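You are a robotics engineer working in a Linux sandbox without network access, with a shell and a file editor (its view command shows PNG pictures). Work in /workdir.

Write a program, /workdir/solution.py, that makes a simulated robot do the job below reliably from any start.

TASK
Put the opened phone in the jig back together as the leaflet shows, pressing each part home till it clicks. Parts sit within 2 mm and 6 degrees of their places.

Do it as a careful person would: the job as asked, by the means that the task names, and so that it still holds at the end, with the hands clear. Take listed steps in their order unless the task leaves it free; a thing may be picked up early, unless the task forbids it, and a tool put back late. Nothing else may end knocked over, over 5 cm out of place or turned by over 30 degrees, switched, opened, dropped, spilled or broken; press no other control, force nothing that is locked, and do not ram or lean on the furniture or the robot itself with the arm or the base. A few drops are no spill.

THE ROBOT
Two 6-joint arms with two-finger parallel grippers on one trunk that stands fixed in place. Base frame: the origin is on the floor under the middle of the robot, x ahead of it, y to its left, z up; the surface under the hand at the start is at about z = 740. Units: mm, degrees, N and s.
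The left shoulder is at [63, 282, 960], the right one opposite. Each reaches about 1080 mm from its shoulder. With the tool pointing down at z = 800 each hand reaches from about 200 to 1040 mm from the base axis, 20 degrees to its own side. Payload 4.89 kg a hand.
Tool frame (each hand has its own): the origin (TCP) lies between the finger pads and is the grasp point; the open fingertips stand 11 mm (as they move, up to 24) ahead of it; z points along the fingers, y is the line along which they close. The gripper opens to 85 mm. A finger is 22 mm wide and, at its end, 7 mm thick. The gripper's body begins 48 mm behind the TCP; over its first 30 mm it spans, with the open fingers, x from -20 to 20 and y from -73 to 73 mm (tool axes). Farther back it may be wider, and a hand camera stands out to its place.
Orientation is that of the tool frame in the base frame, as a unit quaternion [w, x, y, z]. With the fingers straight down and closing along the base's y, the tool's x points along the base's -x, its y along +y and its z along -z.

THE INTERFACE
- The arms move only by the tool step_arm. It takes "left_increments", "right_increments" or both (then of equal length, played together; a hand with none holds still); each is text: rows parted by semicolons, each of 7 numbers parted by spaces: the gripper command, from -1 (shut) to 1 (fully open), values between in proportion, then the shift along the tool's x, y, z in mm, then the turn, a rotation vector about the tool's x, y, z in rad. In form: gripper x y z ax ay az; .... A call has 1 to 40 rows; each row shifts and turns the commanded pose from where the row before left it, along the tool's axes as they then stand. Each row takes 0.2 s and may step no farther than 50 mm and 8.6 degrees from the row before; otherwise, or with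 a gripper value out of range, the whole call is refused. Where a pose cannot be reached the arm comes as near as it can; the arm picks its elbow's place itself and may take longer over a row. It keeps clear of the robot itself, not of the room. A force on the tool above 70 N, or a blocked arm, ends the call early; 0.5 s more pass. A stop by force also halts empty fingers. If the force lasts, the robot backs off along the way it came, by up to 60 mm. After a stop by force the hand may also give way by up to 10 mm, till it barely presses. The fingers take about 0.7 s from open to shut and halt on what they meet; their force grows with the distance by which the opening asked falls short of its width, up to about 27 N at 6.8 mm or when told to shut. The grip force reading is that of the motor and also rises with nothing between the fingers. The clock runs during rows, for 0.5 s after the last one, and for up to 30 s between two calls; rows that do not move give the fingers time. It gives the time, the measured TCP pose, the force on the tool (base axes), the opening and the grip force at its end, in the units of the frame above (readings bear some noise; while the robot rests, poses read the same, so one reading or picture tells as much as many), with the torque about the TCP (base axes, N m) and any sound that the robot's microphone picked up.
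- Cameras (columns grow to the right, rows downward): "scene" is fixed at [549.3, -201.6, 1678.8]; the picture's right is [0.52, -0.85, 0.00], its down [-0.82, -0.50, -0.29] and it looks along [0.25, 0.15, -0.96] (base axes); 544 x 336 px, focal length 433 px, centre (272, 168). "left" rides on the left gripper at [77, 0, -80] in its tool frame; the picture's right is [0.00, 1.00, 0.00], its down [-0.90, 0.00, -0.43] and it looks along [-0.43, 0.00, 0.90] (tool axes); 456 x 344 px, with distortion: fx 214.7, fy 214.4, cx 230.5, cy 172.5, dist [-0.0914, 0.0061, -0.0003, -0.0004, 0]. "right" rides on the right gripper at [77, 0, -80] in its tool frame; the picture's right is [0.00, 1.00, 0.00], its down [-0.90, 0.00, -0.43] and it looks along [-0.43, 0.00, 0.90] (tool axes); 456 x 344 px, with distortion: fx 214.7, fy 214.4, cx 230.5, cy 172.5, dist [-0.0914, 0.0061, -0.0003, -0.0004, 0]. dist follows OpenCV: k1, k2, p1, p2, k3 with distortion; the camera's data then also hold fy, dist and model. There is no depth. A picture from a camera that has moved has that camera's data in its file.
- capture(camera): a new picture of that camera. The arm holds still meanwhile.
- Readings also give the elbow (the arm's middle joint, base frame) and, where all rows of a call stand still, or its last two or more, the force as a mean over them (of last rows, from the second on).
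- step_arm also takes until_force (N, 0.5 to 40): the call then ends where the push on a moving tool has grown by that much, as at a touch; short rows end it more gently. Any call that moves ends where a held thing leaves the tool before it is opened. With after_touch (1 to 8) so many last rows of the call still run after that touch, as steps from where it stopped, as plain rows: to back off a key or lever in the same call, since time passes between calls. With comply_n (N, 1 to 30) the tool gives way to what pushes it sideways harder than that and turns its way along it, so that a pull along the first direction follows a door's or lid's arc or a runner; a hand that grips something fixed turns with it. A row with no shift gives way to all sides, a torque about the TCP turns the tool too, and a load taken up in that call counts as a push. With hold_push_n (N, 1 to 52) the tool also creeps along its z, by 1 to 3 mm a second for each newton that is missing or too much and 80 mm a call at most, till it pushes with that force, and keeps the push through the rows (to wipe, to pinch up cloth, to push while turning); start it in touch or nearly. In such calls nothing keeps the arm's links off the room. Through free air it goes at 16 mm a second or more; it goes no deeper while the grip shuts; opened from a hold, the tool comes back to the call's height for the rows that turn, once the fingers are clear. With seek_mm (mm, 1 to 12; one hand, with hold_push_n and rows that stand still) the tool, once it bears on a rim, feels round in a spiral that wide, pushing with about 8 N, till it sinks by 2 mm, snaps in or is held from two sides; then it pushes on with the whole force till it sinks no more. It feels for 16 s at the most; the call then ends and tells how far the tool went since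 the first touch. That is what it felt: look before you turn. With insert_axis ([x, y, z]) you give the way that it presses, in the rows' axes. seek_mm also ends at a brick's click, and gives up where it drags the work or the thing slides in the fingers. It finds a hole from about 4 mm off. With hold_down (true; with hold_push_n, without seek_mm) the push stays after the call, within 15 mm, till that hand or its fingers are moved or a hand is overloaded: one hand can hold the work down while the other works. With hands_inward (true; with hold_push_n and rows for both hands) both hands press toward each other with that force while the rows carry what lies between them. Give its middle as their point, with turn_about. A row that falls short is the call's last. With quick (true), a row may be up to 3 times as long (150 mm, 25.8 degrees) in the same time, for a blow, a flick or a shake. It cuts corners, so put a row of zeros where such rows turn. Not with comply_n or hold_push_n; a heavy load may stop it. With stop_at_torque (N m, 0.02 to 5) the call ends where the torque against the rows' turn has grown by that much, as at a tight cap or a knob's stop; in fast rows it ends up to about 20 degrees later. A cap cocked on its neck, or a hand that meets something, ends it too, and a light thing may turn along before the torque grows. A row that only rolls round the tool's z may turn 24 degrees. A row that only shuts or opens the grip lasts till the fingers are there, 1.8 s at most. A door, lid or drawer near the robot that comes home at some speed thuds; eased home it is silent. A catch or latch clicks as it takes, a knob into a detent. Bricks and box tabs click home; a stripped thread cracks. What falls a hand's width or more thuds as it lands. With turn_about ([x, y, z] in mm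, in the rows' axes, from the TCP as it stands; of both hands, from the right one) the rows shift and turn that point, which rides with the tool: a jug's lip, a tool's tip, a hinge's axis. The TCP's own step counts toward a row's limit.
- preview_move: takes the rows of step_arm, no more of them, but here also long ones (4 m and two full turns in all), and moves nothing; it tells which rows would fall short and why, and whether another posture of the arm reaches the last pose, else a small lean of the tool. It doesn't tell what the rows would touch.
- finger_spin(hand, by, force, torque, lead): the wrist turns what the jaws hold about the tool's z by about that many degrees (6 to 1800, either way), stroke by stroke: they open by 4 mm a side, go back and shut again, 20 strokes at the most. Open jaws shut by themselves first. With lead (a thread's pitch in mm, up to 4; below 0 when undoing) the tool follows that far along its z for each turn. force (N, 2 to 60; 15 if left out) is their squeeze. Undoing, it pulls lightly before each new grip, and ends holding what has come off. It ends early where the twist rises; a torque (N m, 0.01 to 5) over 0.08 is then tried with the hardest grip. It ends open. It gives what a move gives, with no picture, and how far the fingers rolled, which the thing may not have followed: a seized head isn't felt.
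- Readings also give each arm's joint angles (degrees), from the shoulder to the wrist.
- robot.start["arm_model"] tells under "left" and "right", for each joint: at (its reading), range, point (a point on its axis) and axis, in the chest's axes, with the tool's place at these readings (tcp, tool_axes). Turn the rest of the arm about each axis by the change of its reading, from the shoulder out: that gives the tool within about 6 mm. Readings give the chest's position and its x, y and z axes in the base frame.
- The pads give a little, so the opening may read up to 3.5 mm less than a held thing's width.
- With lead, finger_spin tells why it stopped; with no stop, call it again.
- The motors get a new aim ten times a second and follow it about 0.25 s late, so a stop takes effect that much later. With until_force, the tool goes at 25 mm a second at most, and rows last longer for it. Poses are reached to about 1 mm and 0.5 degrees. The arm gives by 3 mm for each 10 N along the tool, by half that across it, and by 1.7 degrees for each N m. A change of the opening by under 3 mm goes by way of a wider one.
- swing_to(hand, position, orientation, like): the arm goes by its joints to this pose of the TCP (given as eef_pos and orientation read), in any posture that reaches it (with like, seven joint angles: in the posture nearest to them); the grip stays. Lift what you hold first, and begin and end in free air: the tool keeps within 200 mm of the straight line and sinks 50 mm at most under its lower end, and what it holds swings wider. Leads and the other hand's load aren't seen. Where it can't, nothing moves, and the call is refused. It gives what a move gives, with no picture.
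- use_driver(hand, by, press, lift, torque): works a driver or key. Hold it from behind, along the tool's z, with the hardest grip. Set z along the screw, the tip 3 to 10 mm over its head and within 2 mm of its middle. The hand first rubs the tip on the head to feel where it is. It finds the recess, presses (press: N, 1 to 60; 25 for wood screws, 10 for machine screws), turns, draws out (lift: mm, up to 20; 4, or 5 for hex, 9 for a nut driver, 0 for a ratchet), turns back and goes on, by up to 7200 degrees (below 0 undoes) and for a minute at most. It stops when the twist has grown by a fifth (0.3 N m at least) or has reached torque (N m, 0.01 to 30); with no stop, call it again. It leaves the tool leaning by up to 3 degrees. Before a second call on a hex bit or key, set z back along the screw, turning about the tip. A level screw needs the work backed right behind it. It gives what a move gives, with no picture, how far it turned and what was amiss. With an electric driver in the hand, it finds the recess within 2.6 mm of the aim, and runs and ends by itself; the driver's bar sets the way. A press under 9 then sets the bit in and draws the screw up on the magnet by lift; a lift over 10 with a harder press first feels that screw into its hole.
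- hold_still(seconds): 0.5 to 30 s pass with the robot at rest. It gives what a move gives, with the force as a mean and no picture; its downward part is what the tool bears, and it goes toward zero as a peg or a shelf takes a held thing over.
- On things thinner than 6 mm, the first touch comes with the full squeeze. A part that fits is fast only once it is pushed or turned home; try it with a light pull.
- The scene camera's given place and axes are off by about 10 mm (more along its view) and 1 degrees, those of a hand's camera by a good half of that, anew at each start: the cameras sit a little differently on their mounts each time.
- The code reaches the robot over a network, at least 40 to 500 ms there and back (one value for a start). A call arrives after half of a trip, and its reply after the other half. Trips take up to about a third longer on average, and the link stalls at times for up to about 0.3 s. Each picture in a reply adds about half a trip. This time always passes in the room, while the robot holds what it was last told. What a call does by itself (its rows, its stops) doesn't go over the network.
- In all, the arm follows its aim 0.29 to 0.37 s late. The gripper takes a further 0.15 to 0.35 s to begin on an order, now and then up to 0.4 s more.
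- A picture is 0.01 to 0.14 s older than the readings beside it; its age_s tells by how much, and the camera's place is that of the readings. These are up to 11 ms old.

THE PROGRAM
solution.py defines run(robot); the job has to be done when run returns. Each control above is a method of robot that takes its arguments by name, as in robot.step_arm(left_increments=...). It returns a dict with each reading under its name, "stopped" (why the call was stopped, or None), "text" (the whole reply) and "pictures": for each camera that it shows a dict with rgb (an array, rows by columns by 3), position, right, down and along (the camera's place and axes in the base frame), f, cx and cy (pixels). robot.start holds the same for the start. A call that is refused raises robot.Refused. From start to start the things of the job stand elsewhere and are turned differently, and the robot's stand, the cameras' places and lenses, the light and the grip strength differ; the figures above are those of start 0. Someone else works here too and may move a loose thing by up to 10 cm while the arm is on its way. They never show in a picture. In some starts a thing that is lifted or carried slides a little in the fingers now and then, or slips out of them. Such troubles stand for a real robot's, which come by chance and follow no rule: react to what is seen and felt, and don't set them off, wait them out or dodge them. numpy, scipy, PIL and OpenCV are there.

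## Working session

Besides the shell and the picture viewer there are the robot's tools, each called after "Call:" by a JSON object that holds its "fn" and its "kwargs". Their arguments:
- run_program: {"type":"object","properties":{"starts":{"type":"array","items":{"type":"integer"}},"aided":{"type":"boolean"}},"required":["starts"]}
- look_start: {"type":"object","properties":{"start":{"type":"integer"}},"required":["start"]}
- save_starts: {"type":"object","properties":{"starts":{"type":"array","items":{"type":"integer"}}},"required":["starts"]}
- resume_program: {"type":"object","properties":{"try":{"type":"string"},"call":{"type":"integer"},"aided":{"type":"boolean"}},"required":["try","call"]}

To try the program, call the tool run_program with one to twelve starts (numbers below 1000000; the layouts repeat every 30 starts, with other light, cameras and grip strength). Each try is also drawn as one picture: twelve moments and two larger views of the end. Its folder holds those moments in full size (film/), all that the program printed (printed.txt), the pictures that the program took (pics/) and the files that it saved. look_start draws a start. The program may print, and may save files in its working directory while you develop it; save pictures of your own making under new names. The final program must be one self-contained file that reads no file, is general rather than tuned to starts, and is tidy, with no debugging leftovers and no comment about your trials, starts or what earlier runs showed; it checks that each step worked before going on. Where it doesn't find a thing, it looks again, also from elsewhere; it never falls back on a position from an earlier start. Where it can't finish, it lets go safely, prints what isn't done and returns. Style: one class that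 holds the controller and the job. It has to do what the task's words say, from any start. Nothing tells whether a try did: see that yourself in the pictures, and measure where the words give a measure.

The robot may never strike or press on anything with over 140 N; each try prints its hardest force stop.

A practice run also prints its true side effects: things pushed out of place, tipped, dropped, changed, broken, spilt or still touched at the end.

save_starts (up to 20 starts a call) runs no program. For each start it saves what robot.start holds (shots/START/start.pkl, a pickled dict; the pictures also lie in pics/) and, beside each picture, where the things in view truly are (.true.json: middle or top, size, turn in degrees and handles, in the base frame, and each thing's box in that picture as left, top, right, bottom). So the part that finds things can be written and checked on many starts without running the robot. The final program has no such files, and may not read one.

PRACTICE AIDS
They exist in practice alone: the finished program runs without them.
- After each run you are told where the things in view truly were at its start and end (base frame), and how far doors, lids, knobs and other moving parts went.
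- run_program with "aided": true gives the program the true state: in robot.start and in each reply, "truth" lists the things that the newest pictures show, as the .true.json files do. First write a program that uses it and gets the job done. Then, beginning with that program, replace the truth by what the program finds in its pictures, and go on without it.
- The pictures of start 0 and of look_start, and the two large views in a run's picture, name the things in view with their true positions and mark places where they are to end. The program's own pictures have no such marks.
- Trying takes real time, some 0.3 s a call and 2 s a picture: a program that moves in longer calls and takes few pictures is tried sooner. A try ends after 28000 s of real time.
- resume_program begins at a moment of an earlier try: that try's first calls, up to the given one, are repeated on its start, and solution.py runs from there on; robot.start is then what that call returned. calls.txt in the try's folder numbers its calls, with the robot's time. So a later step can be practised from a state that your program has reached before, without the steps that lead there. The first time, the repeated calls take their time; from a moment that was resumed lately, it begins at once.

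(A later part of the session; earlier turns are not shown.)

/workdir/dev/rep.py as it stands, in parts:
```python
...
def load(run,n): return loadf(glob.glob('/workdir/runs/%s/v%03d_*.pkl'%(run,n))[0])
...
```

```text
truly, at the start (base frame, mm): earpiece middle [626.0, 90.0, 755.0], turned -50.0 degrees; small camera middle [665.0, 128.0, 755.0], turned -50.0 degrees; green port board middle [898.0, -224.0, 755.0], turned -52.0 degrees; blue main board middle [510.0, 78.0, 754.0], turned 40.0 degrees; large shield can middle [529.0, 3.0, 753.0], turned -50.0 degrees; small shield can middle [575.0, 44.0, 753.0], turned -50.0 degrees; large camera middle [633.0, 177.0, 755.0], turned -50.0 degrees; sim card middle [963.0, -174.0, 753.0], turned -52.0 degrees; grey camera cover middle [579.0, 139.0, 752.0], turned -50.0 degrees; black loudspeaker middle [860.0, -176.0, 753.0], turned -52.0 degrees; orange-tipped battery middle [814.0, -251.0, 756.0], turned 128.0 degrees; teal back cover middle [813.0, 59.0, 758.0], turned -34.0 degrees; phone leaflet middle [899.0, 210.0, 873.0], turned -46.0 degrees; blue parts rest middle [881.0, -199.0, 746.0], turned -52.0 degrees; blue parts rest middle [571.0, 96.0, 746.0], turned -50.0 degrees; open handset middle [742.0, -50.0, 754.0], turned -45.0 degrees
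truly, at the end (base frame, mm): earpiece middle [700.0, -6.0, 755.0], turned -45.0 degrees; green port board middle [778.0, -96.0, 755.0], turned -46.0 degrees; blue main board middle [739.0, -46.0, 754.0], turned -45.0 degrees; large shield can middle [738.0, -22.0, 755.0], turned -44.0 degrees; small shield can middle [698.0, -31.0, 755.0], turned -45.0 degrees; large camera middle [711.0, -18.0, 756.0], turned -134.0 degrees; sim card middle [717.0, -44.0, 755.0], turned -44.0 degrees; grey camera cover middle [706.0, -13.0, 757.0], turned -45.0 degrees; black loudspeaker middle [784.0, -91.0, 757.0], turned -45.0 degrees; orange-tipped battery middle [752.0, -69.0, 756.0], turned -45.0 degrees; teal back cover middle [743.0, -50.0, 758.0], turned -45.0 degrees
                                                                                                                                                                                                                                                                                                                                                                                                                                                                                                                                                                                                                                                                                                                                                                                                                                                                                                                                                                                                                                                                                                                                                                                                                                                                                                                                                                                                                                                                                                                                                                                                                                                                                     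                                                                                                                                                                                                                                                                                                                                                                                                                                                                                                                                                                                                                                                                                                                                                                                                                                                                                                           end

start 54: the program ran to its end; ended at 1082 s after 672 calls; force stops 0; side effects: none; picture: runs/036_start54/film.png
truly, at the start (base frame, mm): earpiece middle [632.0, 105.0, 755.0], turned -56.0 degrees; green port board middle [917.0, -212.0, 755.0], turned -39.0 degrees; blue main board middle [515.0, 107.0, 754.0], turned 34.0 degrees; large shield can middle [526.0, 30.0, 753.0], turned -56.0 degrees; small shield can middle [577.0, 66.0, 753.0], turned -56.0 degrees; large camera middle [650.0, 191.0, 755.0], turned -56.0 degrees; sim card middle [970.0, -150.0, 753.0], turned -39.0 degrees; grey camera cover middle [591.0, 159.0, 752.0], turned -56.0 degrees; black loudspeaker middle [870.0, -174.0, 753.0], turned -39.0 degrees; orange-tipped battery middle [842.0, -258.0, 756.0], turned 141.0 degrees; teal back cover middle [816.0, 51.0, 758.0], turned -52.0 degrees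; blue parts rest middle [578.0, 117.0, 746.0], turned -56.0 degrees; phone leaflet middle [914.0, 235.0, 873.0], turned -42.0 degrees; open handset middle [742.0, -50.0, 754.0], turned -45.0 degrees; blue parts rest middle [816.0, 51.0, 749.0], turned -52.0 degrees
truly, at the end (base frame, mm): earpiece middle [699.0, -6.0, 755.0], turned -46.0 degrees; green port board middle [777.0, -96.0, 755.0], turned -44.0 degrees; blue main board middle [738.0, -46.0, 754.0], turned -44.0 degrees; large shield can middle [737.0, -22.0, 755.0], turned -44.0 degrees; small shield can middle [697.0, -31.0, 755.0], turned -45.0 degrees; large camera middle [710.0, -18.0, 756.0], turned -136.0 degrees; sim card middle [716.0, -44.0, 755.0], turned -43.0 degrees; grey camera cover middle [705.0, -13.0, 757.0], turned -45.0 degrees; black loudspeaker middle [783.0, -91.0, 757.0], turned -45.0 degrees; teal back cover middle [742.0, -50.0, 758.0], turned -45.0 degrees
                                                                                                                                                                                                                                                                                                                                                                                                                                                                                                                                                                                                                                                                                                                                                                                                                                                                                                                                                                                                                                                                                                                                                                                                                                                                                                                                                                                                                                                                                    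                                                                                                                                                                                                                                                                                                                                                                                                                                                                                                                                                                                                                                                                                                                                                                                                                                                                                                                                                                                                                                                                                                            end

start 55: the program ran to its end; ended at 2051 s after 1125 calls; force stops 0; side effects: none; picture: runs/036_start55/film.png
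truly, at the start (base frame, mm): earpiece middle [703.0, 121.0, 755.0], turned -42.0 degrees; green port board middle [955.0, -189.0, 755.0], turned -49.0 degrees; blue main board middle [589.0, 94.0, 754.0], turned 48.0 degrees; large shield can middle [619.0, 22.0, 753.0], turned -42.0 degrees; small shield can middle [659.0, 69.0, 753.0], turned -42.0 degrees; large camera middle [698.0, 209.0, 755.0], turned -42.0 degrees; sim card middle [1018.0, -137.0, 753.0], turned -49.0 degrees; grey camera cover middle [649.0, 164.0, 752.0], turned -42.0 degrees; black loudspeaker middle [915.0, -144.0, 753.0], turned -49.0 degrees; orange-tipped battery middle [872.0, -221.0, 756.0], turned 131.0 degrees; teal back cover middle [874.0, 22.0, 758.0], turned -47.0 degrees; blue parts rest middle [647.0, 120.0, 746.0], turned -42.0 degrees; open handset middle [742.0, -50.0, 754.0], turned -45.0 degrees
truly, at the end (base frame, mm): blue main board middle [738.0, -46.0, 754.0], turned -46.0 degrees; large shield can middle [737.0, -22.0, 755.0], turned -45.0 degrees; sim card middle [716.0, -44.0, 755.0], turned -45.0 degrees; grey camera cover middle [706.0, -13.0, 757.0], turned -45.0 degrees; black loudspeaker middle [783.0, -91.0, 757.0], turned -45.0 degrees; orange-tipped battery middle [751.0, -69.0, 756.0], turned -45.0 degrees; teal back cover middle [816.0, -2.0, 745.0], turned -47.0 degrees
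                                                                                                                                                                                                                                                                                                                                                                                                                                                                                                                                                                                                                                                                                                                                                                                                                                                                                                                                                                                                                                                                                                                                                                                                                                                                                                                                                                                                                                                                                                                                                                                                                                                                                                                                                                                                                                                                                                                                                                                                                                                                                                                                                                                                                                                                                                                                                                                                                                                                                                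                                                                                                end

start 56: the program ran to its end; ended at 922 s after 651 calls; force stops 0; side effects: none; picture: runs/036_start56/film.png
truly, at the start (base frame, mm): earpiece middle [692.0, 138.0, 755.0], turned -34.0 degrees; small camera middle [718.0, 185.0, 755.0], turned -34.0 degrees; green port board middle [900.0, -243.0, 755.0], turned -54.0 degrees; blue main board middle [583.0, 94.0, 754.0], turned 56.0 degrees; large shield can middle [623.0, 27.0, 753.0], turned -34.0 degrees; small shield can middle [656.0, 80.0, 753.0], turned -34.0 degrees; large camera middle [675.0, 224.0, 755.0], turned -34.0 degrees; sim card middle [968.0, -196.0, 753.0], turned -54.0 degrees; grey camera cover middle [633.0, 172.0, 752.0], turned -34.0 degrees; black loudspeaker middle [865.0, -194.0, 753.0], turned -54.0 degrees; orange-tipped battery middle [816.0, -267.0, 756.0], turned 126.0 degrees; teal back cover middle [851.0, 38.0, 758.0], turned -20.0 degrees; blue parts rest middle [637.0, 128.0, 746.0], turned -34.0 degrees; open handset middle [742.0, -50.0, 754.0], turned -45.0 degrees; blue parts rest middle [885.0, -217.0, 746.0], turned -54.0 degrees; charger board middle [967.0, -313.0, 757.0], turned -45.0 degrees
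truly, at the end (base frame, mm): blue main board middle [739.0, -46.0, 754.0], turned -45.0 degrees; large shield can middle [738.0, -22.0, 755.0], turned -45.0 degrees; small shield can middle [698.0, -30.0, 755.0], turned -45.0 degrees; large camera middle [711.0, -17.0, 756.0], turned 45.0 degrees; grey camera cover middle [706.0, -13.0, 757.0], turned -45.0 degrees; black loudspeaker middle [784.0, -90.0, 757.0], turned -45.0 degrees; orange-tipped battery middle [752.0, -69.0, 756.0], turned -45.0 degrees; teal back cover middle [743.0, -49.0, 758.0], turned -45.0 degrees
                                                                                                                                                                                                                                                                                                                                                                                                                                                                                                                                                                                                                                                                                                                                                                                                                                                                                                                                                                                                                                                                                                                                                                                                                                                                                                                                                                                                                                                                                                                                                                                                                                                                                                                                                                                                                                                                                     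                                                                                                                                                                                                                                                                                                                                                                                                                                                                                                                                                                                                                                                                                                           end

start 57: the program ran to its end; ended at 1695 s after 872 calls; force stops 0; side effects: none; picture: runs/036_start57/film.png
truly, at the start (base frame, mm): earpiece middle [618.0, 61.0, 755.0], turned -65.0 degrees; green port board middle [894.0, -212.0, 755.0], turned -58.0 degrees; blue main board middle [503.0, 81.0, 754.0], turned 25.0 degrees; large shield can middle [502.0, 4.0, 753.0], turned -65.0 degrees; small shield can middle [557.0, 31.0, 753.0], turned -65.0 degrees; large camera middle [649.0, 144.0, 755.0], turned -65.0 degrees; sim card middle [964.0, -170.0, 753.0], turned -58.0 degrees; grey camera cover middle [586.0, 122.0, 752.0], turned -65.0 degrees; black loudspeaker middle [862.0, -161.0, 753.0], turned -58.0 degrees; orange-tipped battery middle [808.0, -231.0, 756.0], turned 122.0 degrees; teal back cover middle [842.0, 45.0, 758.0], turned -45.0 degrees; blue parts rest middle [567.0, 82.0, 746.0], turned -65.0 degrees; blue parts rest middle [842.0, 45.0, 749.0], turned -45.0 degrees; open handset middle [742.0, -50.0, 754.0], turned -45.0 degrees
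truly, at the end (base frame, mm): earpiece middle [699.0, -6.0, 755.0], turned -45.0 degrees; green port board middle [778.0, -96.0, 755.0], turned -44.0 degrees; blue main board middle [739.0, -46.0, 754.0], turned -45.0 degrees; large shield can middle [738.0, -22.0, 755.0], turned -44.0 degrees; small shield can middle [698.0, -30.0, 755.0], turned -45.0 degrees; large camera middle [711.0, -18.0, 756.0], turned -45.0 degrees; grey camera cover middle [706.0, -13.0, 757.0], turned -45.0 degrees; black loudspeaker middle [783.0, -90.0, 757.0], turned -45.0 degrees; orange-tipped battery middle [751.0, -69.0, 756.0], turned -45.0 degrees; teal back cover middle [743.0, -50.0, 758.0], turned -45.0 degrees
                                                                                                                                                                                                                                                                                                                                                                                                                                                                                                                                                                                                                                                                                                                                                                                                                                                                                                                                                                                                                                                                                                                                                                                                                                                                                                                                                                                                                                                                                                                                                                                                                                                                                                                                                   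                                                                                                                                                                                                                                                                                                                                                                                                                                                                                                                                                                                                                                                                                                                                                                                                                                             end

start 58: the program ran to its end; ended at 943 s after 658 calls; force stops 0; side effects: none; picture: runs/036_start58/film.png
truly, at the start (base frame, mm): green port board middle [899.0, -196.0, 755.0], turned -33.0 degrees; blue main board middle [549.0, 88.0, 754.0], turned 64.0 degrees; large shield can middle [598.0, 27.0, 753.0], turned -26.0 degrees; small shield can middle [623.0, 83.0, 753.0], turned -26.0 degrees; large camera middle [623.0, 228.0, 755.0], turned -26.0 degrees; sim card middle [945.0, -128.0, 753.0], turned -33.0 degrees; grey camera cover middle [588.0, 172.0, 752.0], turned -26.0 degrees; black loudspeaker middle [849.0, -164.0, 753.0], turned -33.0 degrees; orange-tipped battery middle [829.0, -250.0, 756.0], turned 147.0 degrees; teal back cover middle [814.0, 73.0, 758.0], turned -50.0 degrees; blue parts rest middle [599.0, 129.0, 746.0], turned -26.0 degrees; blue parts rest middle [875.0, -178.0, 746.0], turned -33.0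 degrees; charger board middle [967.0, -313.0, 757.0], turned -45.0 degrees; open handset middle [742.0, -50.0, 754.0], turned -45.0 degrees; level display middle [996.0, -362.0, 756.0], turned -45.0 degrees; blue button cap middle [1029.0, -331.0, 756.0], turned -45.0 degrees
truly, at the end (base frame, mm): green port board middle [778.0, -96.0, 755.0], turned -45.0 degrees; blue main board middle [739.0, -46.0, 754.0], turned -45.0 degrees; large shield can middle [738.0, -22.0, 755.0], turned -44.0 degrees; small shield can middle [698.0, -30.0, 755.0], turned -44.0 degrees; large camera middle [711.0, -18.0, 756.0], turned 45.0 degrees; grey camera cover middle [706.0, -13.0, 757.0], turned -45.0 degrees; black loudspeaker middle [784.0, -90.0, 757.0], turned -45.0 degrees; orange-tipped battery middle [752.0, -69.0, 756.0], turned -45.0 degrees; teal back cover middle [743.0, -50.0, 758.0], turned -45.0 degrees
                                                                                                                                                                                                                                                                                                                                                                                                                                                                                                                                                                                                                                                                                                                                                                                                                                                                                                                                                                                                                                                                                                                                                                                                                                                                                                                                                                                                                                                                                                                          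                                                                                                                                                                                                                                                                                                                                                                                                                                                                                                                                                                                                                                                                                                                                                                                                                                                                                                                                                                                                                                                                      end

start 59: the program ran to its end; ended at 962 s after 643 calls; force stops 0; side effects: none; picture: runs/036_start59/film.png
truly, at the start (base frame, mm): earpiece middle [672.0, 136.0, 755.0], turned -40.0 degrees; green port board middle [915.0, -207.0, 755.0], turned -46.0 degrees; blue main board middle [560.0, 104.0, 754.0], turned 50.0 degrees; large shield can middle [593.0, 33.0, 753.0], turned -40.0 degrees; small shield can middle [631.0, 82.0, 753.0], turned -40.0 degrees; large camera middle [664.0, 223.0, 755.0], turned -40.0 degrees; sim card middle [975.0, -151.0, 753.0], turned -46.0 degrees; grey camera cover middle [617.0, 176.0, 752.0], turned -40.0 degrees; black loudspeaker middle [873.0, -164.0, 753.0], turned -46.0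 degrees; orange-tipped battery middle [834.0, -243.0, 756.0], turned 134.0 degrees; teal back cover middle [848.0, 3.0, 758.0], turned -64.0 degrees; blue parts rest middle [617.0, 132.0, 746.0], turned -40.0 degrees; phone leaflet middle [967.0, 155.0, 873.0], turned -47.0 degrees; open handset middle [742.0, -50.0, 754.0], turned -45.0 degrees; blue parts rest middle [848.0, 3.0, 749.0], turned -64.0 degrees
truly, at the end (base frame, mm): earpiece middle [699.0, -6.0, 755.0], turned -45.0 degrees; green port board middle [777.0, -96.0, 755.0], turned -45.0 degrees; blue main board middle [738.0, -45.0, 754.0], turned -45.0 degrees; large shield can middle [737.0, -22.0, 755.0], turned -45.0 degrees; small shield can middle [698.0, -30.0, 755.0], turned -45.0 degrees; large camera middle [711.0, -17.0, 756.0], turned 45.0 degrees; sim card middle [716.0, -44.0, 755.0], turned -44.0 degrees; grey camera cover middle [706.0, -13.0, 757.0], turned -45.0 degrees; black loudspeaker middle [783.0, -90.0, 757.0], turned -45.0 degrees; orange-tipped battery middle [751.0, -69.0, 756.0], turned -45.0 degrees; teal back cover middle [742.0, -49.0, 758.0], turned -45.0 degrees
                                                                                                                                                                                                                                                                                                                                                                                                                                                                                                                                                                                                                                                                                                                                                                                                                                                                                                                                                                                                                                                                                                                                                                                                                                                        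                                                                                                                                                                                                                                                                                                                                                                                                                                                                                                                                                                                                                                                                                                                                                                                                                                                                                                                                                                                                                                                                                                                                                                                                                                                                                                                                        end
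```

```bash
cd /workdir; grep -H calibrated runs/036*/printed.txt | sed 's/runs.036_//; s/.printed.txt:calibrated//' | cut -c1-150; python3 dev/sum2.py 036 | grep -v '^  [0-9]* *m G[0-9]* \(T \)\?\(t[0-9]* \)\?\[[^]]*\] snap [PS] \[[^]]*\]$' | cut -c1-400
```

```text
start47 right [2.97 2.03 7.83] [0.05 0.55 0.03] sd 0.23 8 [-0.59 -0.63  0.1   0.1 ] handset [-0.24  0.01  0.28 -0.11] t 35.1
start47 left [ -1.27  -0.45 -17.69] [0.38 0.39 0.2 ] sd 0.18 8 [0.14 0.31 0.43 4.24] handset [-0.26 -0.11 -0.22 -0.02] t 597.6
start49 right [  1.19   2.01 -16.88] [ 0.3  -0.63  0.95] sd 0.18 8 [-0.18 -1.02 -0.04  3.35] handset [-0.37 -0.08 -0.01  0.01] t 35.2
start50 right [-3.36 -2.57 -0.75] [ 0.2   0.18 -0.02] sd 0.15 8 [-0.49 -1.06  0.09  0.1 ] handset [-0.16 -0.24  0.03 -0.09] t 36.6
start51 right [ 9.48 -6.88 13.03] [-0.1   0.56  0.29] sd 0.17 8 [0.28 0.92 0.07 0.05] handset [-0.34  0.28 -0.04 -0.06] t 35.7
start52 right [ 5.99 -2.48 -7.45] [ 0.36  0.16 -0.44] sd 0.18 8 [-0.71 -0.62  0.14  0.03] handset [-0.23 -0.19  0.06 -0.09] t 36.5
start53 right [ 0.52 -3.08  0.8 ] [ 0.19 -0.07 -0.43] sd 0.15 8 [ 1.11 -0.26  0.12  0.07] handset [-0.12 -0.23  0.32 -0.09] t 39.1
start54 right [ 5.04 -5.46 -2.84] [-0.07 -0.46  0.08] sd 0.22 8 [-1.25  0.13  0.23 -0.12] handset [-0.23 -0.39  0.27 -0.19] t 38.7
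start55 right [-5.   -3.4   2.99] [ 0.04 -0.28  0.11] sd 0.19 8 [ 0.89  0.87 -0.06  0.32] handset [-0.26 -0.41  0.2  -0.04] t 36.8
start55 left [-1.94  1.63 -0.23] [-0.61  0.74  0.58] sd 0.42 8 [-0.38 -0.32  0.76 -0.07] handset [-0.14 -0.53  0.22 -0.25] t 1003.1
start56 right [-1.04  5.57 -3.26] [0.39 0.13 0.26] sd 0.17 8 [ 0.87 -0.52  0.14  0.07] handset [-0.28  0.03  0.19 -0.08] t 34.5
start57 right [ 4.12 -0.48  8.29] [0.11 0.12 0.39] sd 0.18 8 [ 0.4  -1.3   0.06  0.21] handset [-0.2   0.07  0.24  0.03] t 40.4
start58 right [-4.31 -3.1  -3.04] [ 0.23 -0.37 -0.58] sd 0.17 8 [-0.9  -0.31 -0.04  0.2 ] handset [-0.17  0.03  0.28  0.09] t 35.0
start59 right [-0.52 -3.51  3.94] [-1.04  0.32 -0.31] sd 0.19 8 [-0.74  1.14 -0.08  0.21] handset [-0.48 -0.09  0.02 -0.1 ] t 36.0
small camera
  57  m G t5 T [0.0,0.4,1/-0] snap P [0.1,0.0,2/-0]
earpiece
port board
coin motor
main board
small can
large can
  51  m m G [-0.4,0.1,0/-0] snap P [-0.2,-0.1,0/-0]
large camera
  57  m G STOPPED LOST survey survey G32 turned G20 [-0.4,-0.1,-0/1] snap P [-0.5,-0.1,-0/-0]
sim card
camera cover
loudspeaker
battery
  56  m G STOPPED LOST G20 [-1.0,-0.1,-0/0] snap P [-0.4,-0.3,0/0]
back cover
  55  m G LOST STOPPED blocked blocked blocked blocked blocked blocked blocked blocked blocked blocked blocked blocked blocked blocked blocked blocked blocked blocked blocked blocked Not
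```

```bash
cd /workdir; grep -v '^ *$' runs/036_start55/printed.txt | cut -c1-170 | sed -n '/== back cover/,$p' | head -150
```

```text
== back cover t 947.9 v 134
  measured m0.63 q0.87 tilt 0 g2 [ 42.78 144.06   6.35  -1.88] true [-0.46 -0.05 -0.08] tilt 0 z [3. 8.]
calibrated left [-1.94  1.63 -0.23] [-0.61  0.74  0.58] sd 0.42 8 [-0.38 -0.32  0.76 -0.07] handset [-0.14 -0.53  0.22 -0.25] t 1003.1
  gripped left 68 yaw 133 lean 0 [-0.31  0.21  0.21] op 67.8 8.2 true [-0.45  0.45  0.03] tilt 0 z [3. 8.]
  LOST at [ 15.05  55.07  37.98 178.22] 63.7 0.0
      true [22.86 78.44 -1.75] tilt 4 z [-8.  2.]
   STOPPED stopped in row 1 (left hand): the held thing left the tool; the commanded pose is now the measured one
  examined m1.43 L0.88 tilt 4 [22.83 78.37 -2.21 -1.58] true [ 0.02  0.15 -0.18] tilt 4 z [-8.  2.]
  blocked back cover [ 2.17 -1.16  6.81]
  MISSED at [ 21.79  81.48  27.58 178.19] 73.9 0.2
      true [22.86 78.44 -1.75] tilt 4 z [-8.  2.]
  examined m1.46 L0.93 tilt 4 [22.96 78.52 -2.03 -1.53] true [-0.09  0.   -0.23] tilt 4 z [-8.  2.]
  blocked back cover [ 2.12 -0.15  6.43]
  MISSED at [24.34 80.5  28.58 -1.39] 74.0 0.2
      true [22.86 78.44 -1.75] tilt 4 z [-8.  2.]
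  examined m1.45 L0.92 tilt 4 [22.91 78.4  -2.11 -1.63] true [-0.05  0.12 -0.12] tilt 4 z [-8.  2.]
  stirring 20 [ 20.59  80.41  24.78 135.25] f [0.3, 0.4, 0.3] 
  stirred drag [  5.03  96.53  23.48 135.25] f [0.0, -0.5, 2.5] 
  examined m1.46 L0.92 tilt 4 [22.22 79.38 -2.04 -1.54] true [-0.07 -0.14 -0.21] tilt 4 z [-8.  2.]
  blocked back cover [ 1.92 -0.4   6.66]
  MISSED at [ 21.36  81.33  27.48 178.39] 74.5 0.0
      true [22.15 79.14 -1.75] tilt 4 z [-8.  2.]
  examined m1.45 L0.92 tilt 4 [22.15 79.26 -2.14 -1.57] true [-0.   -0.04 -0.18] tilt 4 z [-8.  2.]
  blocked back cover [2.2  0.67 6.48]
  MISSED at [24.12 82.12 27.98 -1.53] 74.5 0.0
      true [22.15 79.14 -1.75] tilt 4 z [-8.  2.]
  examined m1.43 L0.92 tilt 4 [22.19 79.37 -2.23 -1.63] true [-0.03 -0.16 -0.13] tilt 4 z [-8.  2.]
  stirring 20 [ 20.31  80.13  24.78 165.38] f [0.2, 0.3, 1.7] 
  stirred drag [ -0.93  85.83  24.48 165.38] f [1.3, 0.2, -0.6] 
  examined m1.46 L0.93 tilt 4 [21.47 79.48 -2.04 -1.52] true [-0.04  0.45 -0.23] tilt 4 z [-8.  2.]
  blocked back cover [ 2.2  -0.38  6.45]
  MISSED at [ 19.95  82.32  27.98 178.55] 74.7 0.0
      true [21.44 79.85 -1.75] tilt 4 z [-8.  2.]
  examined m1.44 L0.92 tilt 4 [21.51 79.64 -1.96 -1.53] true [-0.07  0.3  -0.22] tilt 4 z [-8.  2.]
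  blocked back cover [ 2.28 -0.3   6.39]
  MISSED at [22.71 80.98 28.38 -1.66] 74.6 0.1
      true [21.44 79.85 -1.75] tilt 4 z [-8.  2.]
  examined m1.46 L0.93 tilt 4 [21.38 79.64 -2.05 -1.54] true [ 0.06  0.29 -0.21] tilt 4 z [-8.  2.]
  stirring 20 [ 20.58  81.82  24.68 105.17] f [0.6, 0.5, -0.4] 
  stirred drag [ 14.2  103.36  22.98 105.18] f [0.1, -1.5, 1.6] 
  examined m1.45 L0.93 tilt 4 [21.13 80.35 -2.2  -1.71] true [-0.41  0.26 -0.04] tilt 4 z [-8.  2.]
  blocked back cover [2.64 0.03 6.32]
  MISSED at [ 19.1   80.9   28.08 178.17] 74.5 0.1
      true [20.73 80.55 -1.75] tilt 4 z [-8.  2.]
  examined m1.45 L0.93 tilt 4 [21.12 80.35 -2.06 -1.6 ] true [-0.39  0.27 -0.15] tilt 4 z [-8.  2.]
  blocked back cover [2.1  0.04 6.91]
  MISSED at [22.21 82.47 27.58 -1.82] 74.3 0.0
      true [20.73 80.55 -1.75] tilt 4 z [-8.  2.]
  examined m1.47 L0.93 tilt 4 [21.19 80.53 -2.05 -1.61] true [-0.46  0.1  -0.14] tilt 4 z [-8.  2.]
  stirring 20 [ 20.51  81.61  24.88 134.93] f [0.2, 0.9, 1.3] 
  stirred drag [  4.47  96.81  23.58 134.96] f [0.4, -1.6, 2.9] 
  examined m1.46 L0.92 tilt 4 [20.27 81.21 -2.23 -1.62] true [-0.25  0.11 -0.14] tilt 4 z [-8.  2.]
  blocked back cover [2.39 0.49 6.41]
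  MISSED at [ 18.67  83.16  27.28 178.38] 74.6 0.0
      true [20.02 81.26 -1.75] tilt 4 z [-8.  2.]
  examined m1.49 L0.93 tilt 4 [20.16 81.32 -2.15 -1.67] true [-0.14  0.01 -0.09] tilt 4 z [-8.  2.]
  blocked back cover [ 1.93 -0.23  6.83]
  MISSED at [21.22 82.89 26.88 -1.7 ] 74.4 0.1
      true [20.01 82.67 -1.75] tilt 4 z [-8.  2.]
  examined m1.47 L0.93 tilt 4 [19.92 81.96 -2.18 -2.02] true [0.06 0.78 0.26] tilt 4 z [-8.  2.]
  stirring 20 [ 18.03  83.93  24.68 104.92] f [0.0, -0.2, -0.8] 
  stirred drag [ 12.49 105.48  23.18 104.92] f [0.5, 0.2, 0.7] 
  examined m1.44 L0.92 tilt 4 [19.91 82.38 -7.05 -1.91] true [0.09 0.21 0.17] tilt 4 z [-13.  -3.]
  blocked back cover [2.87 0.65 8.05]
  MISSED at [ 17.05  80.96  22.98 178.09] 74.7 0.0
      true [20.01 82.67 -1.75] tilt 4 z [-13.  -3.]
  examined m1.43 L0.91 tilt 4 [19.96 82.62 -6.99 -1.85] true [ 0.05 -0.04  0.12] tilt 4 z [-13.  -3.]
  blocked back cover [2.87 0.41 8.87]
  MISSED at [21.15 81.12 25.08 -2.07] 74.7 0.0
      true [20.01 82.67 -1.75] tilt 4 z [-13.  -3.]
  examined m1.44 L0.91 tilt 4 [20.01 82.52 -7.01 -1.88] true [-0.    0.06  0.15] tilt 4 z [-13.  -3.]
  stirring 20 [ 18.03  84.08  20.18 165.3 ] f [-0.7, 0.2, 0.7] 
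  stirred drag [ -3.56  88.72  20.38 165.3 ] f [0.6, 0.8, 0.6] 
  examined m1.43 L0.91 tilt 4 [19.49 82.81 -6.69 -1.82] true [-0.21  0.45  0.08] tilt 4 z [-13.  -3.]
  blocked back cover [ 3.72 -0.22  8.04]
  MISSED at [ 15.56  82.16  22.98 178.25] 73.9 0.0
      true [19.3  83.37 -1.75] tilt 4 z [-13.  -3.]
  examined m1.44 L0.91 tilt 4 [19.25 82.65 -6.83 -1.92] true [0.03 0.62 0.2 ] tilt 4 z [-13.  -3.]
  blocked back cover [2.69 0.37 8.75]
  MISSED at [19.17 81.11 23.08 -2.16] 74.4 0.0
      true [19.3  83.37 -1.75] tilt 4 z [-13.  -3.]
  examined m1.43 L0.91 tilt 4 [19.13 82.92 -6.85 -1.7 ] true [ 0.16  0.36 -0.03] tilt 4 z [-13.  -3.]
  stirring 20 [ 18.59  85.07  19.98 135.07] f [-0.3, 0.4, 1.0] 
  stirred drag [  3.11 100.7   20.98 135.16] f [0.5, 0.6, 0.3] 
  examined m1.48 L0.91 tilt 4 [18.79 83.63 -6.81 -1.7 ] true [-0.21  0.34 -0.04] tilt 4 z [-13.  -3.]
  blocked back cover [3.06 0.12 7.68]
  MISSED at [ 17.61  81.81  22.78 178.05] 74.3 0.1
      true [18.59 84.08 -1.75] tilt 4 z [-13.  -3.]
  examined m1.49 L0.91 tilt 4 [18.78 83.62 -6.9  -1.73] true [-0.2   0.36 -0.01] tilt 4 z [-13.  -3.]
  blocked back cover [ 3.47 -0.19  8.6 ]
  MISSED at [20.37 81.75 25.88 -1.53] 74.2 0.1
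      true [18.59 84.08 -1.75] tilt 4 z [-13.  -3.]
  examined m1.45 L0.91 tilt 4 [18.75 83.63 -6.75 -1.76] true [-0.18  0.34  0.04] tilt 4 z [-13.  -3.]
  stirring 20 [ 18.44  87.05  19.88 105.18] f [1.3, -0.1, 0.6] 
  stirred drag [ 12.27 107.38  21.28 105.19] f [-0.8, -1.9, 3.4] 
  examined m1.46 L0.91 tilt 4 [18.56 84.49 -6.77 -1.76] true [-0.01  0.9   0.03] tilt 4 z [-13.  -3.]
  blocked back cover [ 2.69 -0.87  8.02]
  MISSED at [ 15.56  83.71  23.58 178.31] 74.3 0.0
      true [18.59 85.49 -1.75] tilt 4 z [-13.  -3.]
  examined m1.45 L0.91 tilt 4 [18.44 85.03 -6.78 -1.6 ] true [ 0.12  0.36 -0.12] tilt 4 z [-13.  -3.]
  blocked back cover [ 3.08 -0.15  8.07]
  MISSED at [20.93 82.46 22.88 -1.25] 74.4 0.1
      true [18.59 85.49 -1.75] tilt 4 z [-13.  -3.]
  examined m1.50 L0.91 tilt 4 [18.28 85.18 -7.   -1.49] true [ 0.29  0.24 -0.24] tilt 4 z [-13.  -3.]
  stirring 20 [ 16.75  86.05  20.18 165.23] f [-0.2, 0.1, 2.1] 
  stirred drag [ -5.27  91.11  20.38 165.23] f [0.9, -0.2, 1.3] 
  examined m1.47 L0.91 tilt 4 [17.54 85.45 -6.9  -1.54] true [ 0.32  0.65 -0.19] tilt 4 z [-13.  -3.]
  blocked back cover [ 2.96 -0.33  8.75]
  MISSED at [ 15.84  83.99  24.78 178.62] 73.9 0.1
      true [17.88 86.2  -1.75] tilt 4 z [-13.  -3.]
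  examined m1.49 L0.91 tilt 4 [17.51 85.38 -6.95 -1.47] true [ 0.34  0.73 -0.26] tilt 4 z [-13.  -3.]
  blocked back cover [ 3.36 -0.68  8.51]
  MISSED at [18.1  82.87 24.48 -1.35] 74.1 0.0
      true [17.88 86.2  -1.75] tilt 4 z [-13.  -3.]
Not done: the back cover did not click home. Still to be fitted: back cover.
                                                                                                                                                                          
```

```bash
cd /workdir; cat dev/vl.py; ls runs/036_start55 | grep back_cover | head -30
```

```text
"""best logged view of a lost part:  vl.py run:part ..."""
exec(open('/workdir/dev/rep.py').read())
ims=[]
for a in sys.argv[2:]:
    run,name=a.split(':'); fs=files(run,name)
    fs=fs[[i for i,f in enumerate(fs) if '_assemble_' in f][0]:]; vs=[loadf(f) for f in fs]
    best=None
    for v in vs:
        T=truepose(v,name)
        if T is None or not in_sight(v,T[:3,3],6): continue
        d=norm(v.camera[:3,3]-T[:3,3])**2/(v.camera[2,3]-T[2,3])
        if best is None or d<best[0]: best=d,v,T
    if best is None: print(a,'none'); continue
    d,v,T=best; h=int(max(22,1.5*P[name].radius*215/d)); u,w=project(v,T[:3,3])
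    im=cv2.resize(cv2.getRectSubPix(v.image,(2*h,2*h),(round(u)+.5,round(w)+.5)),(300,300),interpolation=cv2.INTER_CUBIC)[...,::-1]
    im=np.ascontiguousarray((255*(np.clip(im,0,255)/255.)**0.85).astype(np.uint8)); cv2.putText(im,'%s %s t%d d%d'%(run[9:],name,tr(v,name)['tilt'],d),(2,12),0,0.45,(0,255,255),1); ims.append(im)
cols=int(sys.argv[1])
while len(ims)%cols: ims.append(ims[0]*0)
cv2.imwrite('/workdir/tmp/a.png',np.vstack([np.hstack(ims[i:i+cols]) for i in range(0,len(ims),cols)]))
v135_<genexpr>_back_cover.pkl
v136_<genexpr>_back_cover.pkl
v137_<genexpr>_back_cover.pkl
v138_<genexpr>_back_cover.pkl
v139_view_of_back_cover.pkl
v140_view_of_back_cover.pkl
v141_calibrate_back_cover.pkl
v142_calibrate_back_cover.pkl
v143_calibrate_back_cover.pkl
v144_calibrate_back_cover.pkl
v145_calibrate_back_cover.pkl
v146_calibrate_back_cover.pkl
v147_calibrate_back_cover.pkl
v148_calibrate_back_cover.pkl
v149_pick_back_cover.pkl
v150_deliver_back_cover.pkl
v151_view_of_back_cover.pkl
v152_view_of_back_cover.pkl
v153_view_of_back_cover.pkl
v154_view_of_back_cover.pkl
v155_assemble_back_cover.pkl
v156_view_of_back_cover.pkl
v157_view_of_back_cover.pkl
v158_view_of_back_cover.pkl
v159_view_of_back_cover.pkl
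v160_assemble_back_cover.pkl
v161_view_of_back_cover.pkl
v162_view_of_back_cover.pkl
v163_view_of_back_cover.pkl
v164_view_of_back_cover.pkl
```

View /workdir/runs/036_start55/film.png

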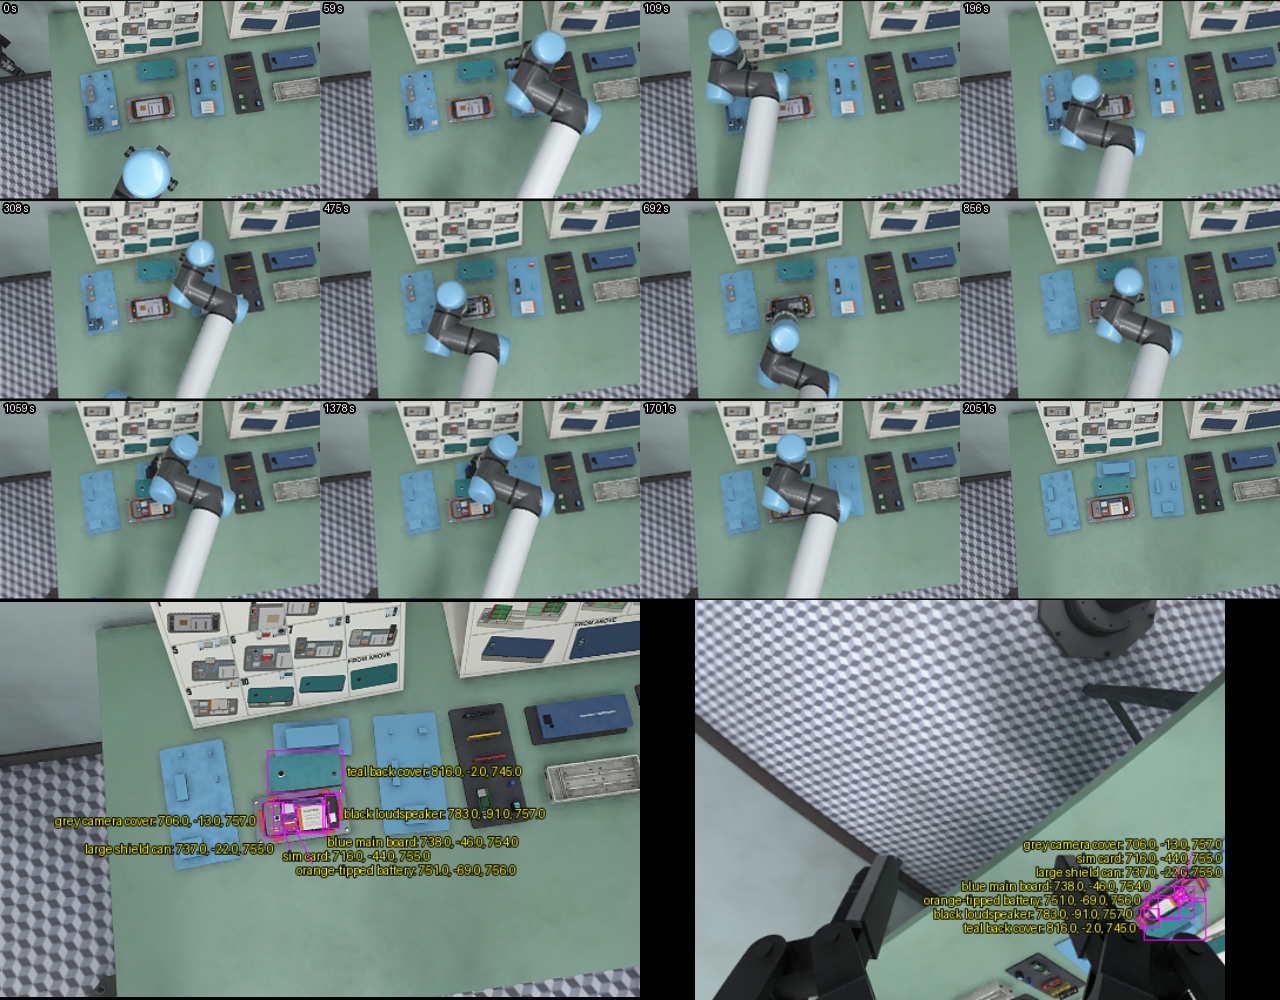

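```bash
cd /workdir; cat dev/rep.py; python3 - <<'EOF'
import pickle,cv2,numpy as np,glob
fs=sorted(glob.glob('runs/036_start55/v*back_cover.pkl'))
sel=[f for f in fs if any('v%d_'%n in f for n in (151,152,153,154))]
ims=[cv2.resize(pickle.load(open(f,'rb'))['image'][...,::-1],None,fx=1.5,fy=1.5,interpolation=cv2.INTER_CUBIC) for f in sel]
cv2.imwrite('tmp/a.png',np.vstack([np.hstack(ims[:2]),np.hstack(ims[2:])]))
EOF
```

```text
"""offline replay helpers"""
import sys,glob,pickle,re
exec(''.join(open(f).read() for f in sorted(glob.glob('/workdir/src/[a-d]_*.py'))))
np.set_printoptions(suppress=True,precision=2,linewidth=190)
TRUE = {'port board':'green port board','main board':'blue main board','small can':'small shield can','large can':'large shield can','camera cover':'grey camera cover','loudspeaker':'black loudspeaker','battery':'orange-tipped battery','back cover':'teal back cover'}
P={p.name:p for p in PARTS}
def loadf(f):
    v=Record(**pickle.load(open(f,'rb'))); v.image=v.image.astype(np.float32); v.file=f; return v
def load(run,n): return loadf(glob.glob('/workdir/runs/%s/v%03d_*.pkl'%(run,n))[0])
def views(run,who,name): return [loadf(f) for f in sorted(glob.glob('/workdir/runs/%s/v*_%s_%s.pkl'%(run,who,name.replace(' ','_'))))]
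def tr(v,name): return v.truth.get(TRUE.get(name,name))
def truepose(v,name,z=None):
    t=tr(v,name); return t and at(t['centre'][0],t['centre'][1],t['foot_top_z'][1] if z is None else z,t['yaw'])
def rel(T,ref): q=inv(ref)@T; return np.r_[q[:3,3],yaw_of(q)]
def runs(*pats): return sorted(d.split('/')[-1] for p in pats for d in glob.glob('/workdir/runs/%s*'%p))
def patchshare(vs,part,ground,pose):
    E=edges_of(part.drawing,ground); T=[trace(v,E,pose,0.8) for v in vs]; out=[]
    for k in np.unique(E.patch):
        m=E.patch==k; out.append('%d:%.0f/%.0f'%(k,sum((t.weight*(t.found&(abs(t.offset)<.45)))[m].sum() for t in T),sum((t.weight*t.usable)[m].sum() for t in T)))
    return ' '.join(out)
def overlay(v,part,ground,pose,half=60,sc=5,gain=1):
    E=edges_of(part.drawing,ground); t=trace(v,E,pose,1.3)
    u,w=np.round(project(v,pose[:3,3])); im=cv2.getRectSubPix(v.image,(2*half,2*half),(u+.5,w+.5))
    im=np.ascontiguousarray(np.clip(gain*cv2.resize(im,None,fx=sc,fy=sc,interpolation=cv2.INTER_CUBIC),0,255)[...,::-1].astype(np.uint8))
    px=(project(v,carry(pose,E.points+(t.offset*t.found)[:,None]*E.normals))-(u-half+1,w-half+1)+.5)*sc
    for p,f,us,o in zip(px,t.found,t.usable,t.offset):
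        if us: cv2.circle(im,tuple(map(int,p)),1,(0,255,0) if f and abs(o)<.45 else (0,255,255) if f else (0,0,255),-1)
    return im
def files(run,name): return sorted(glob.glob('/workdir/runs/%s/v*_%s.pkl'%(run,name.replace(' ','_'))),key=lambda f:int(f.split('/')[-1][1:].split('_')[0]))
```

View /workdir/tmp/a.png

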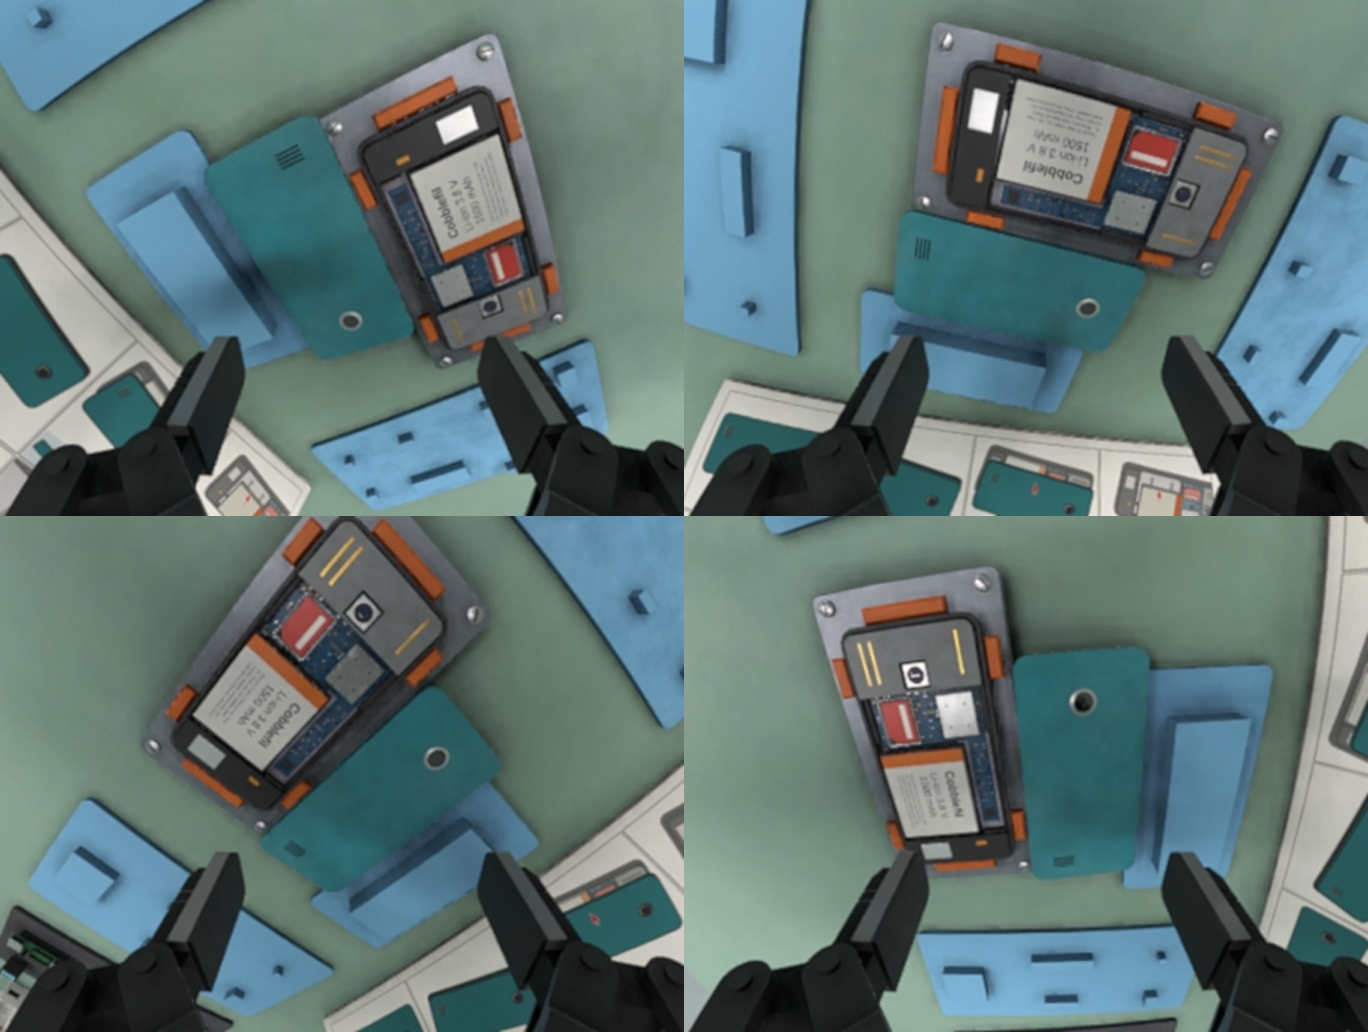

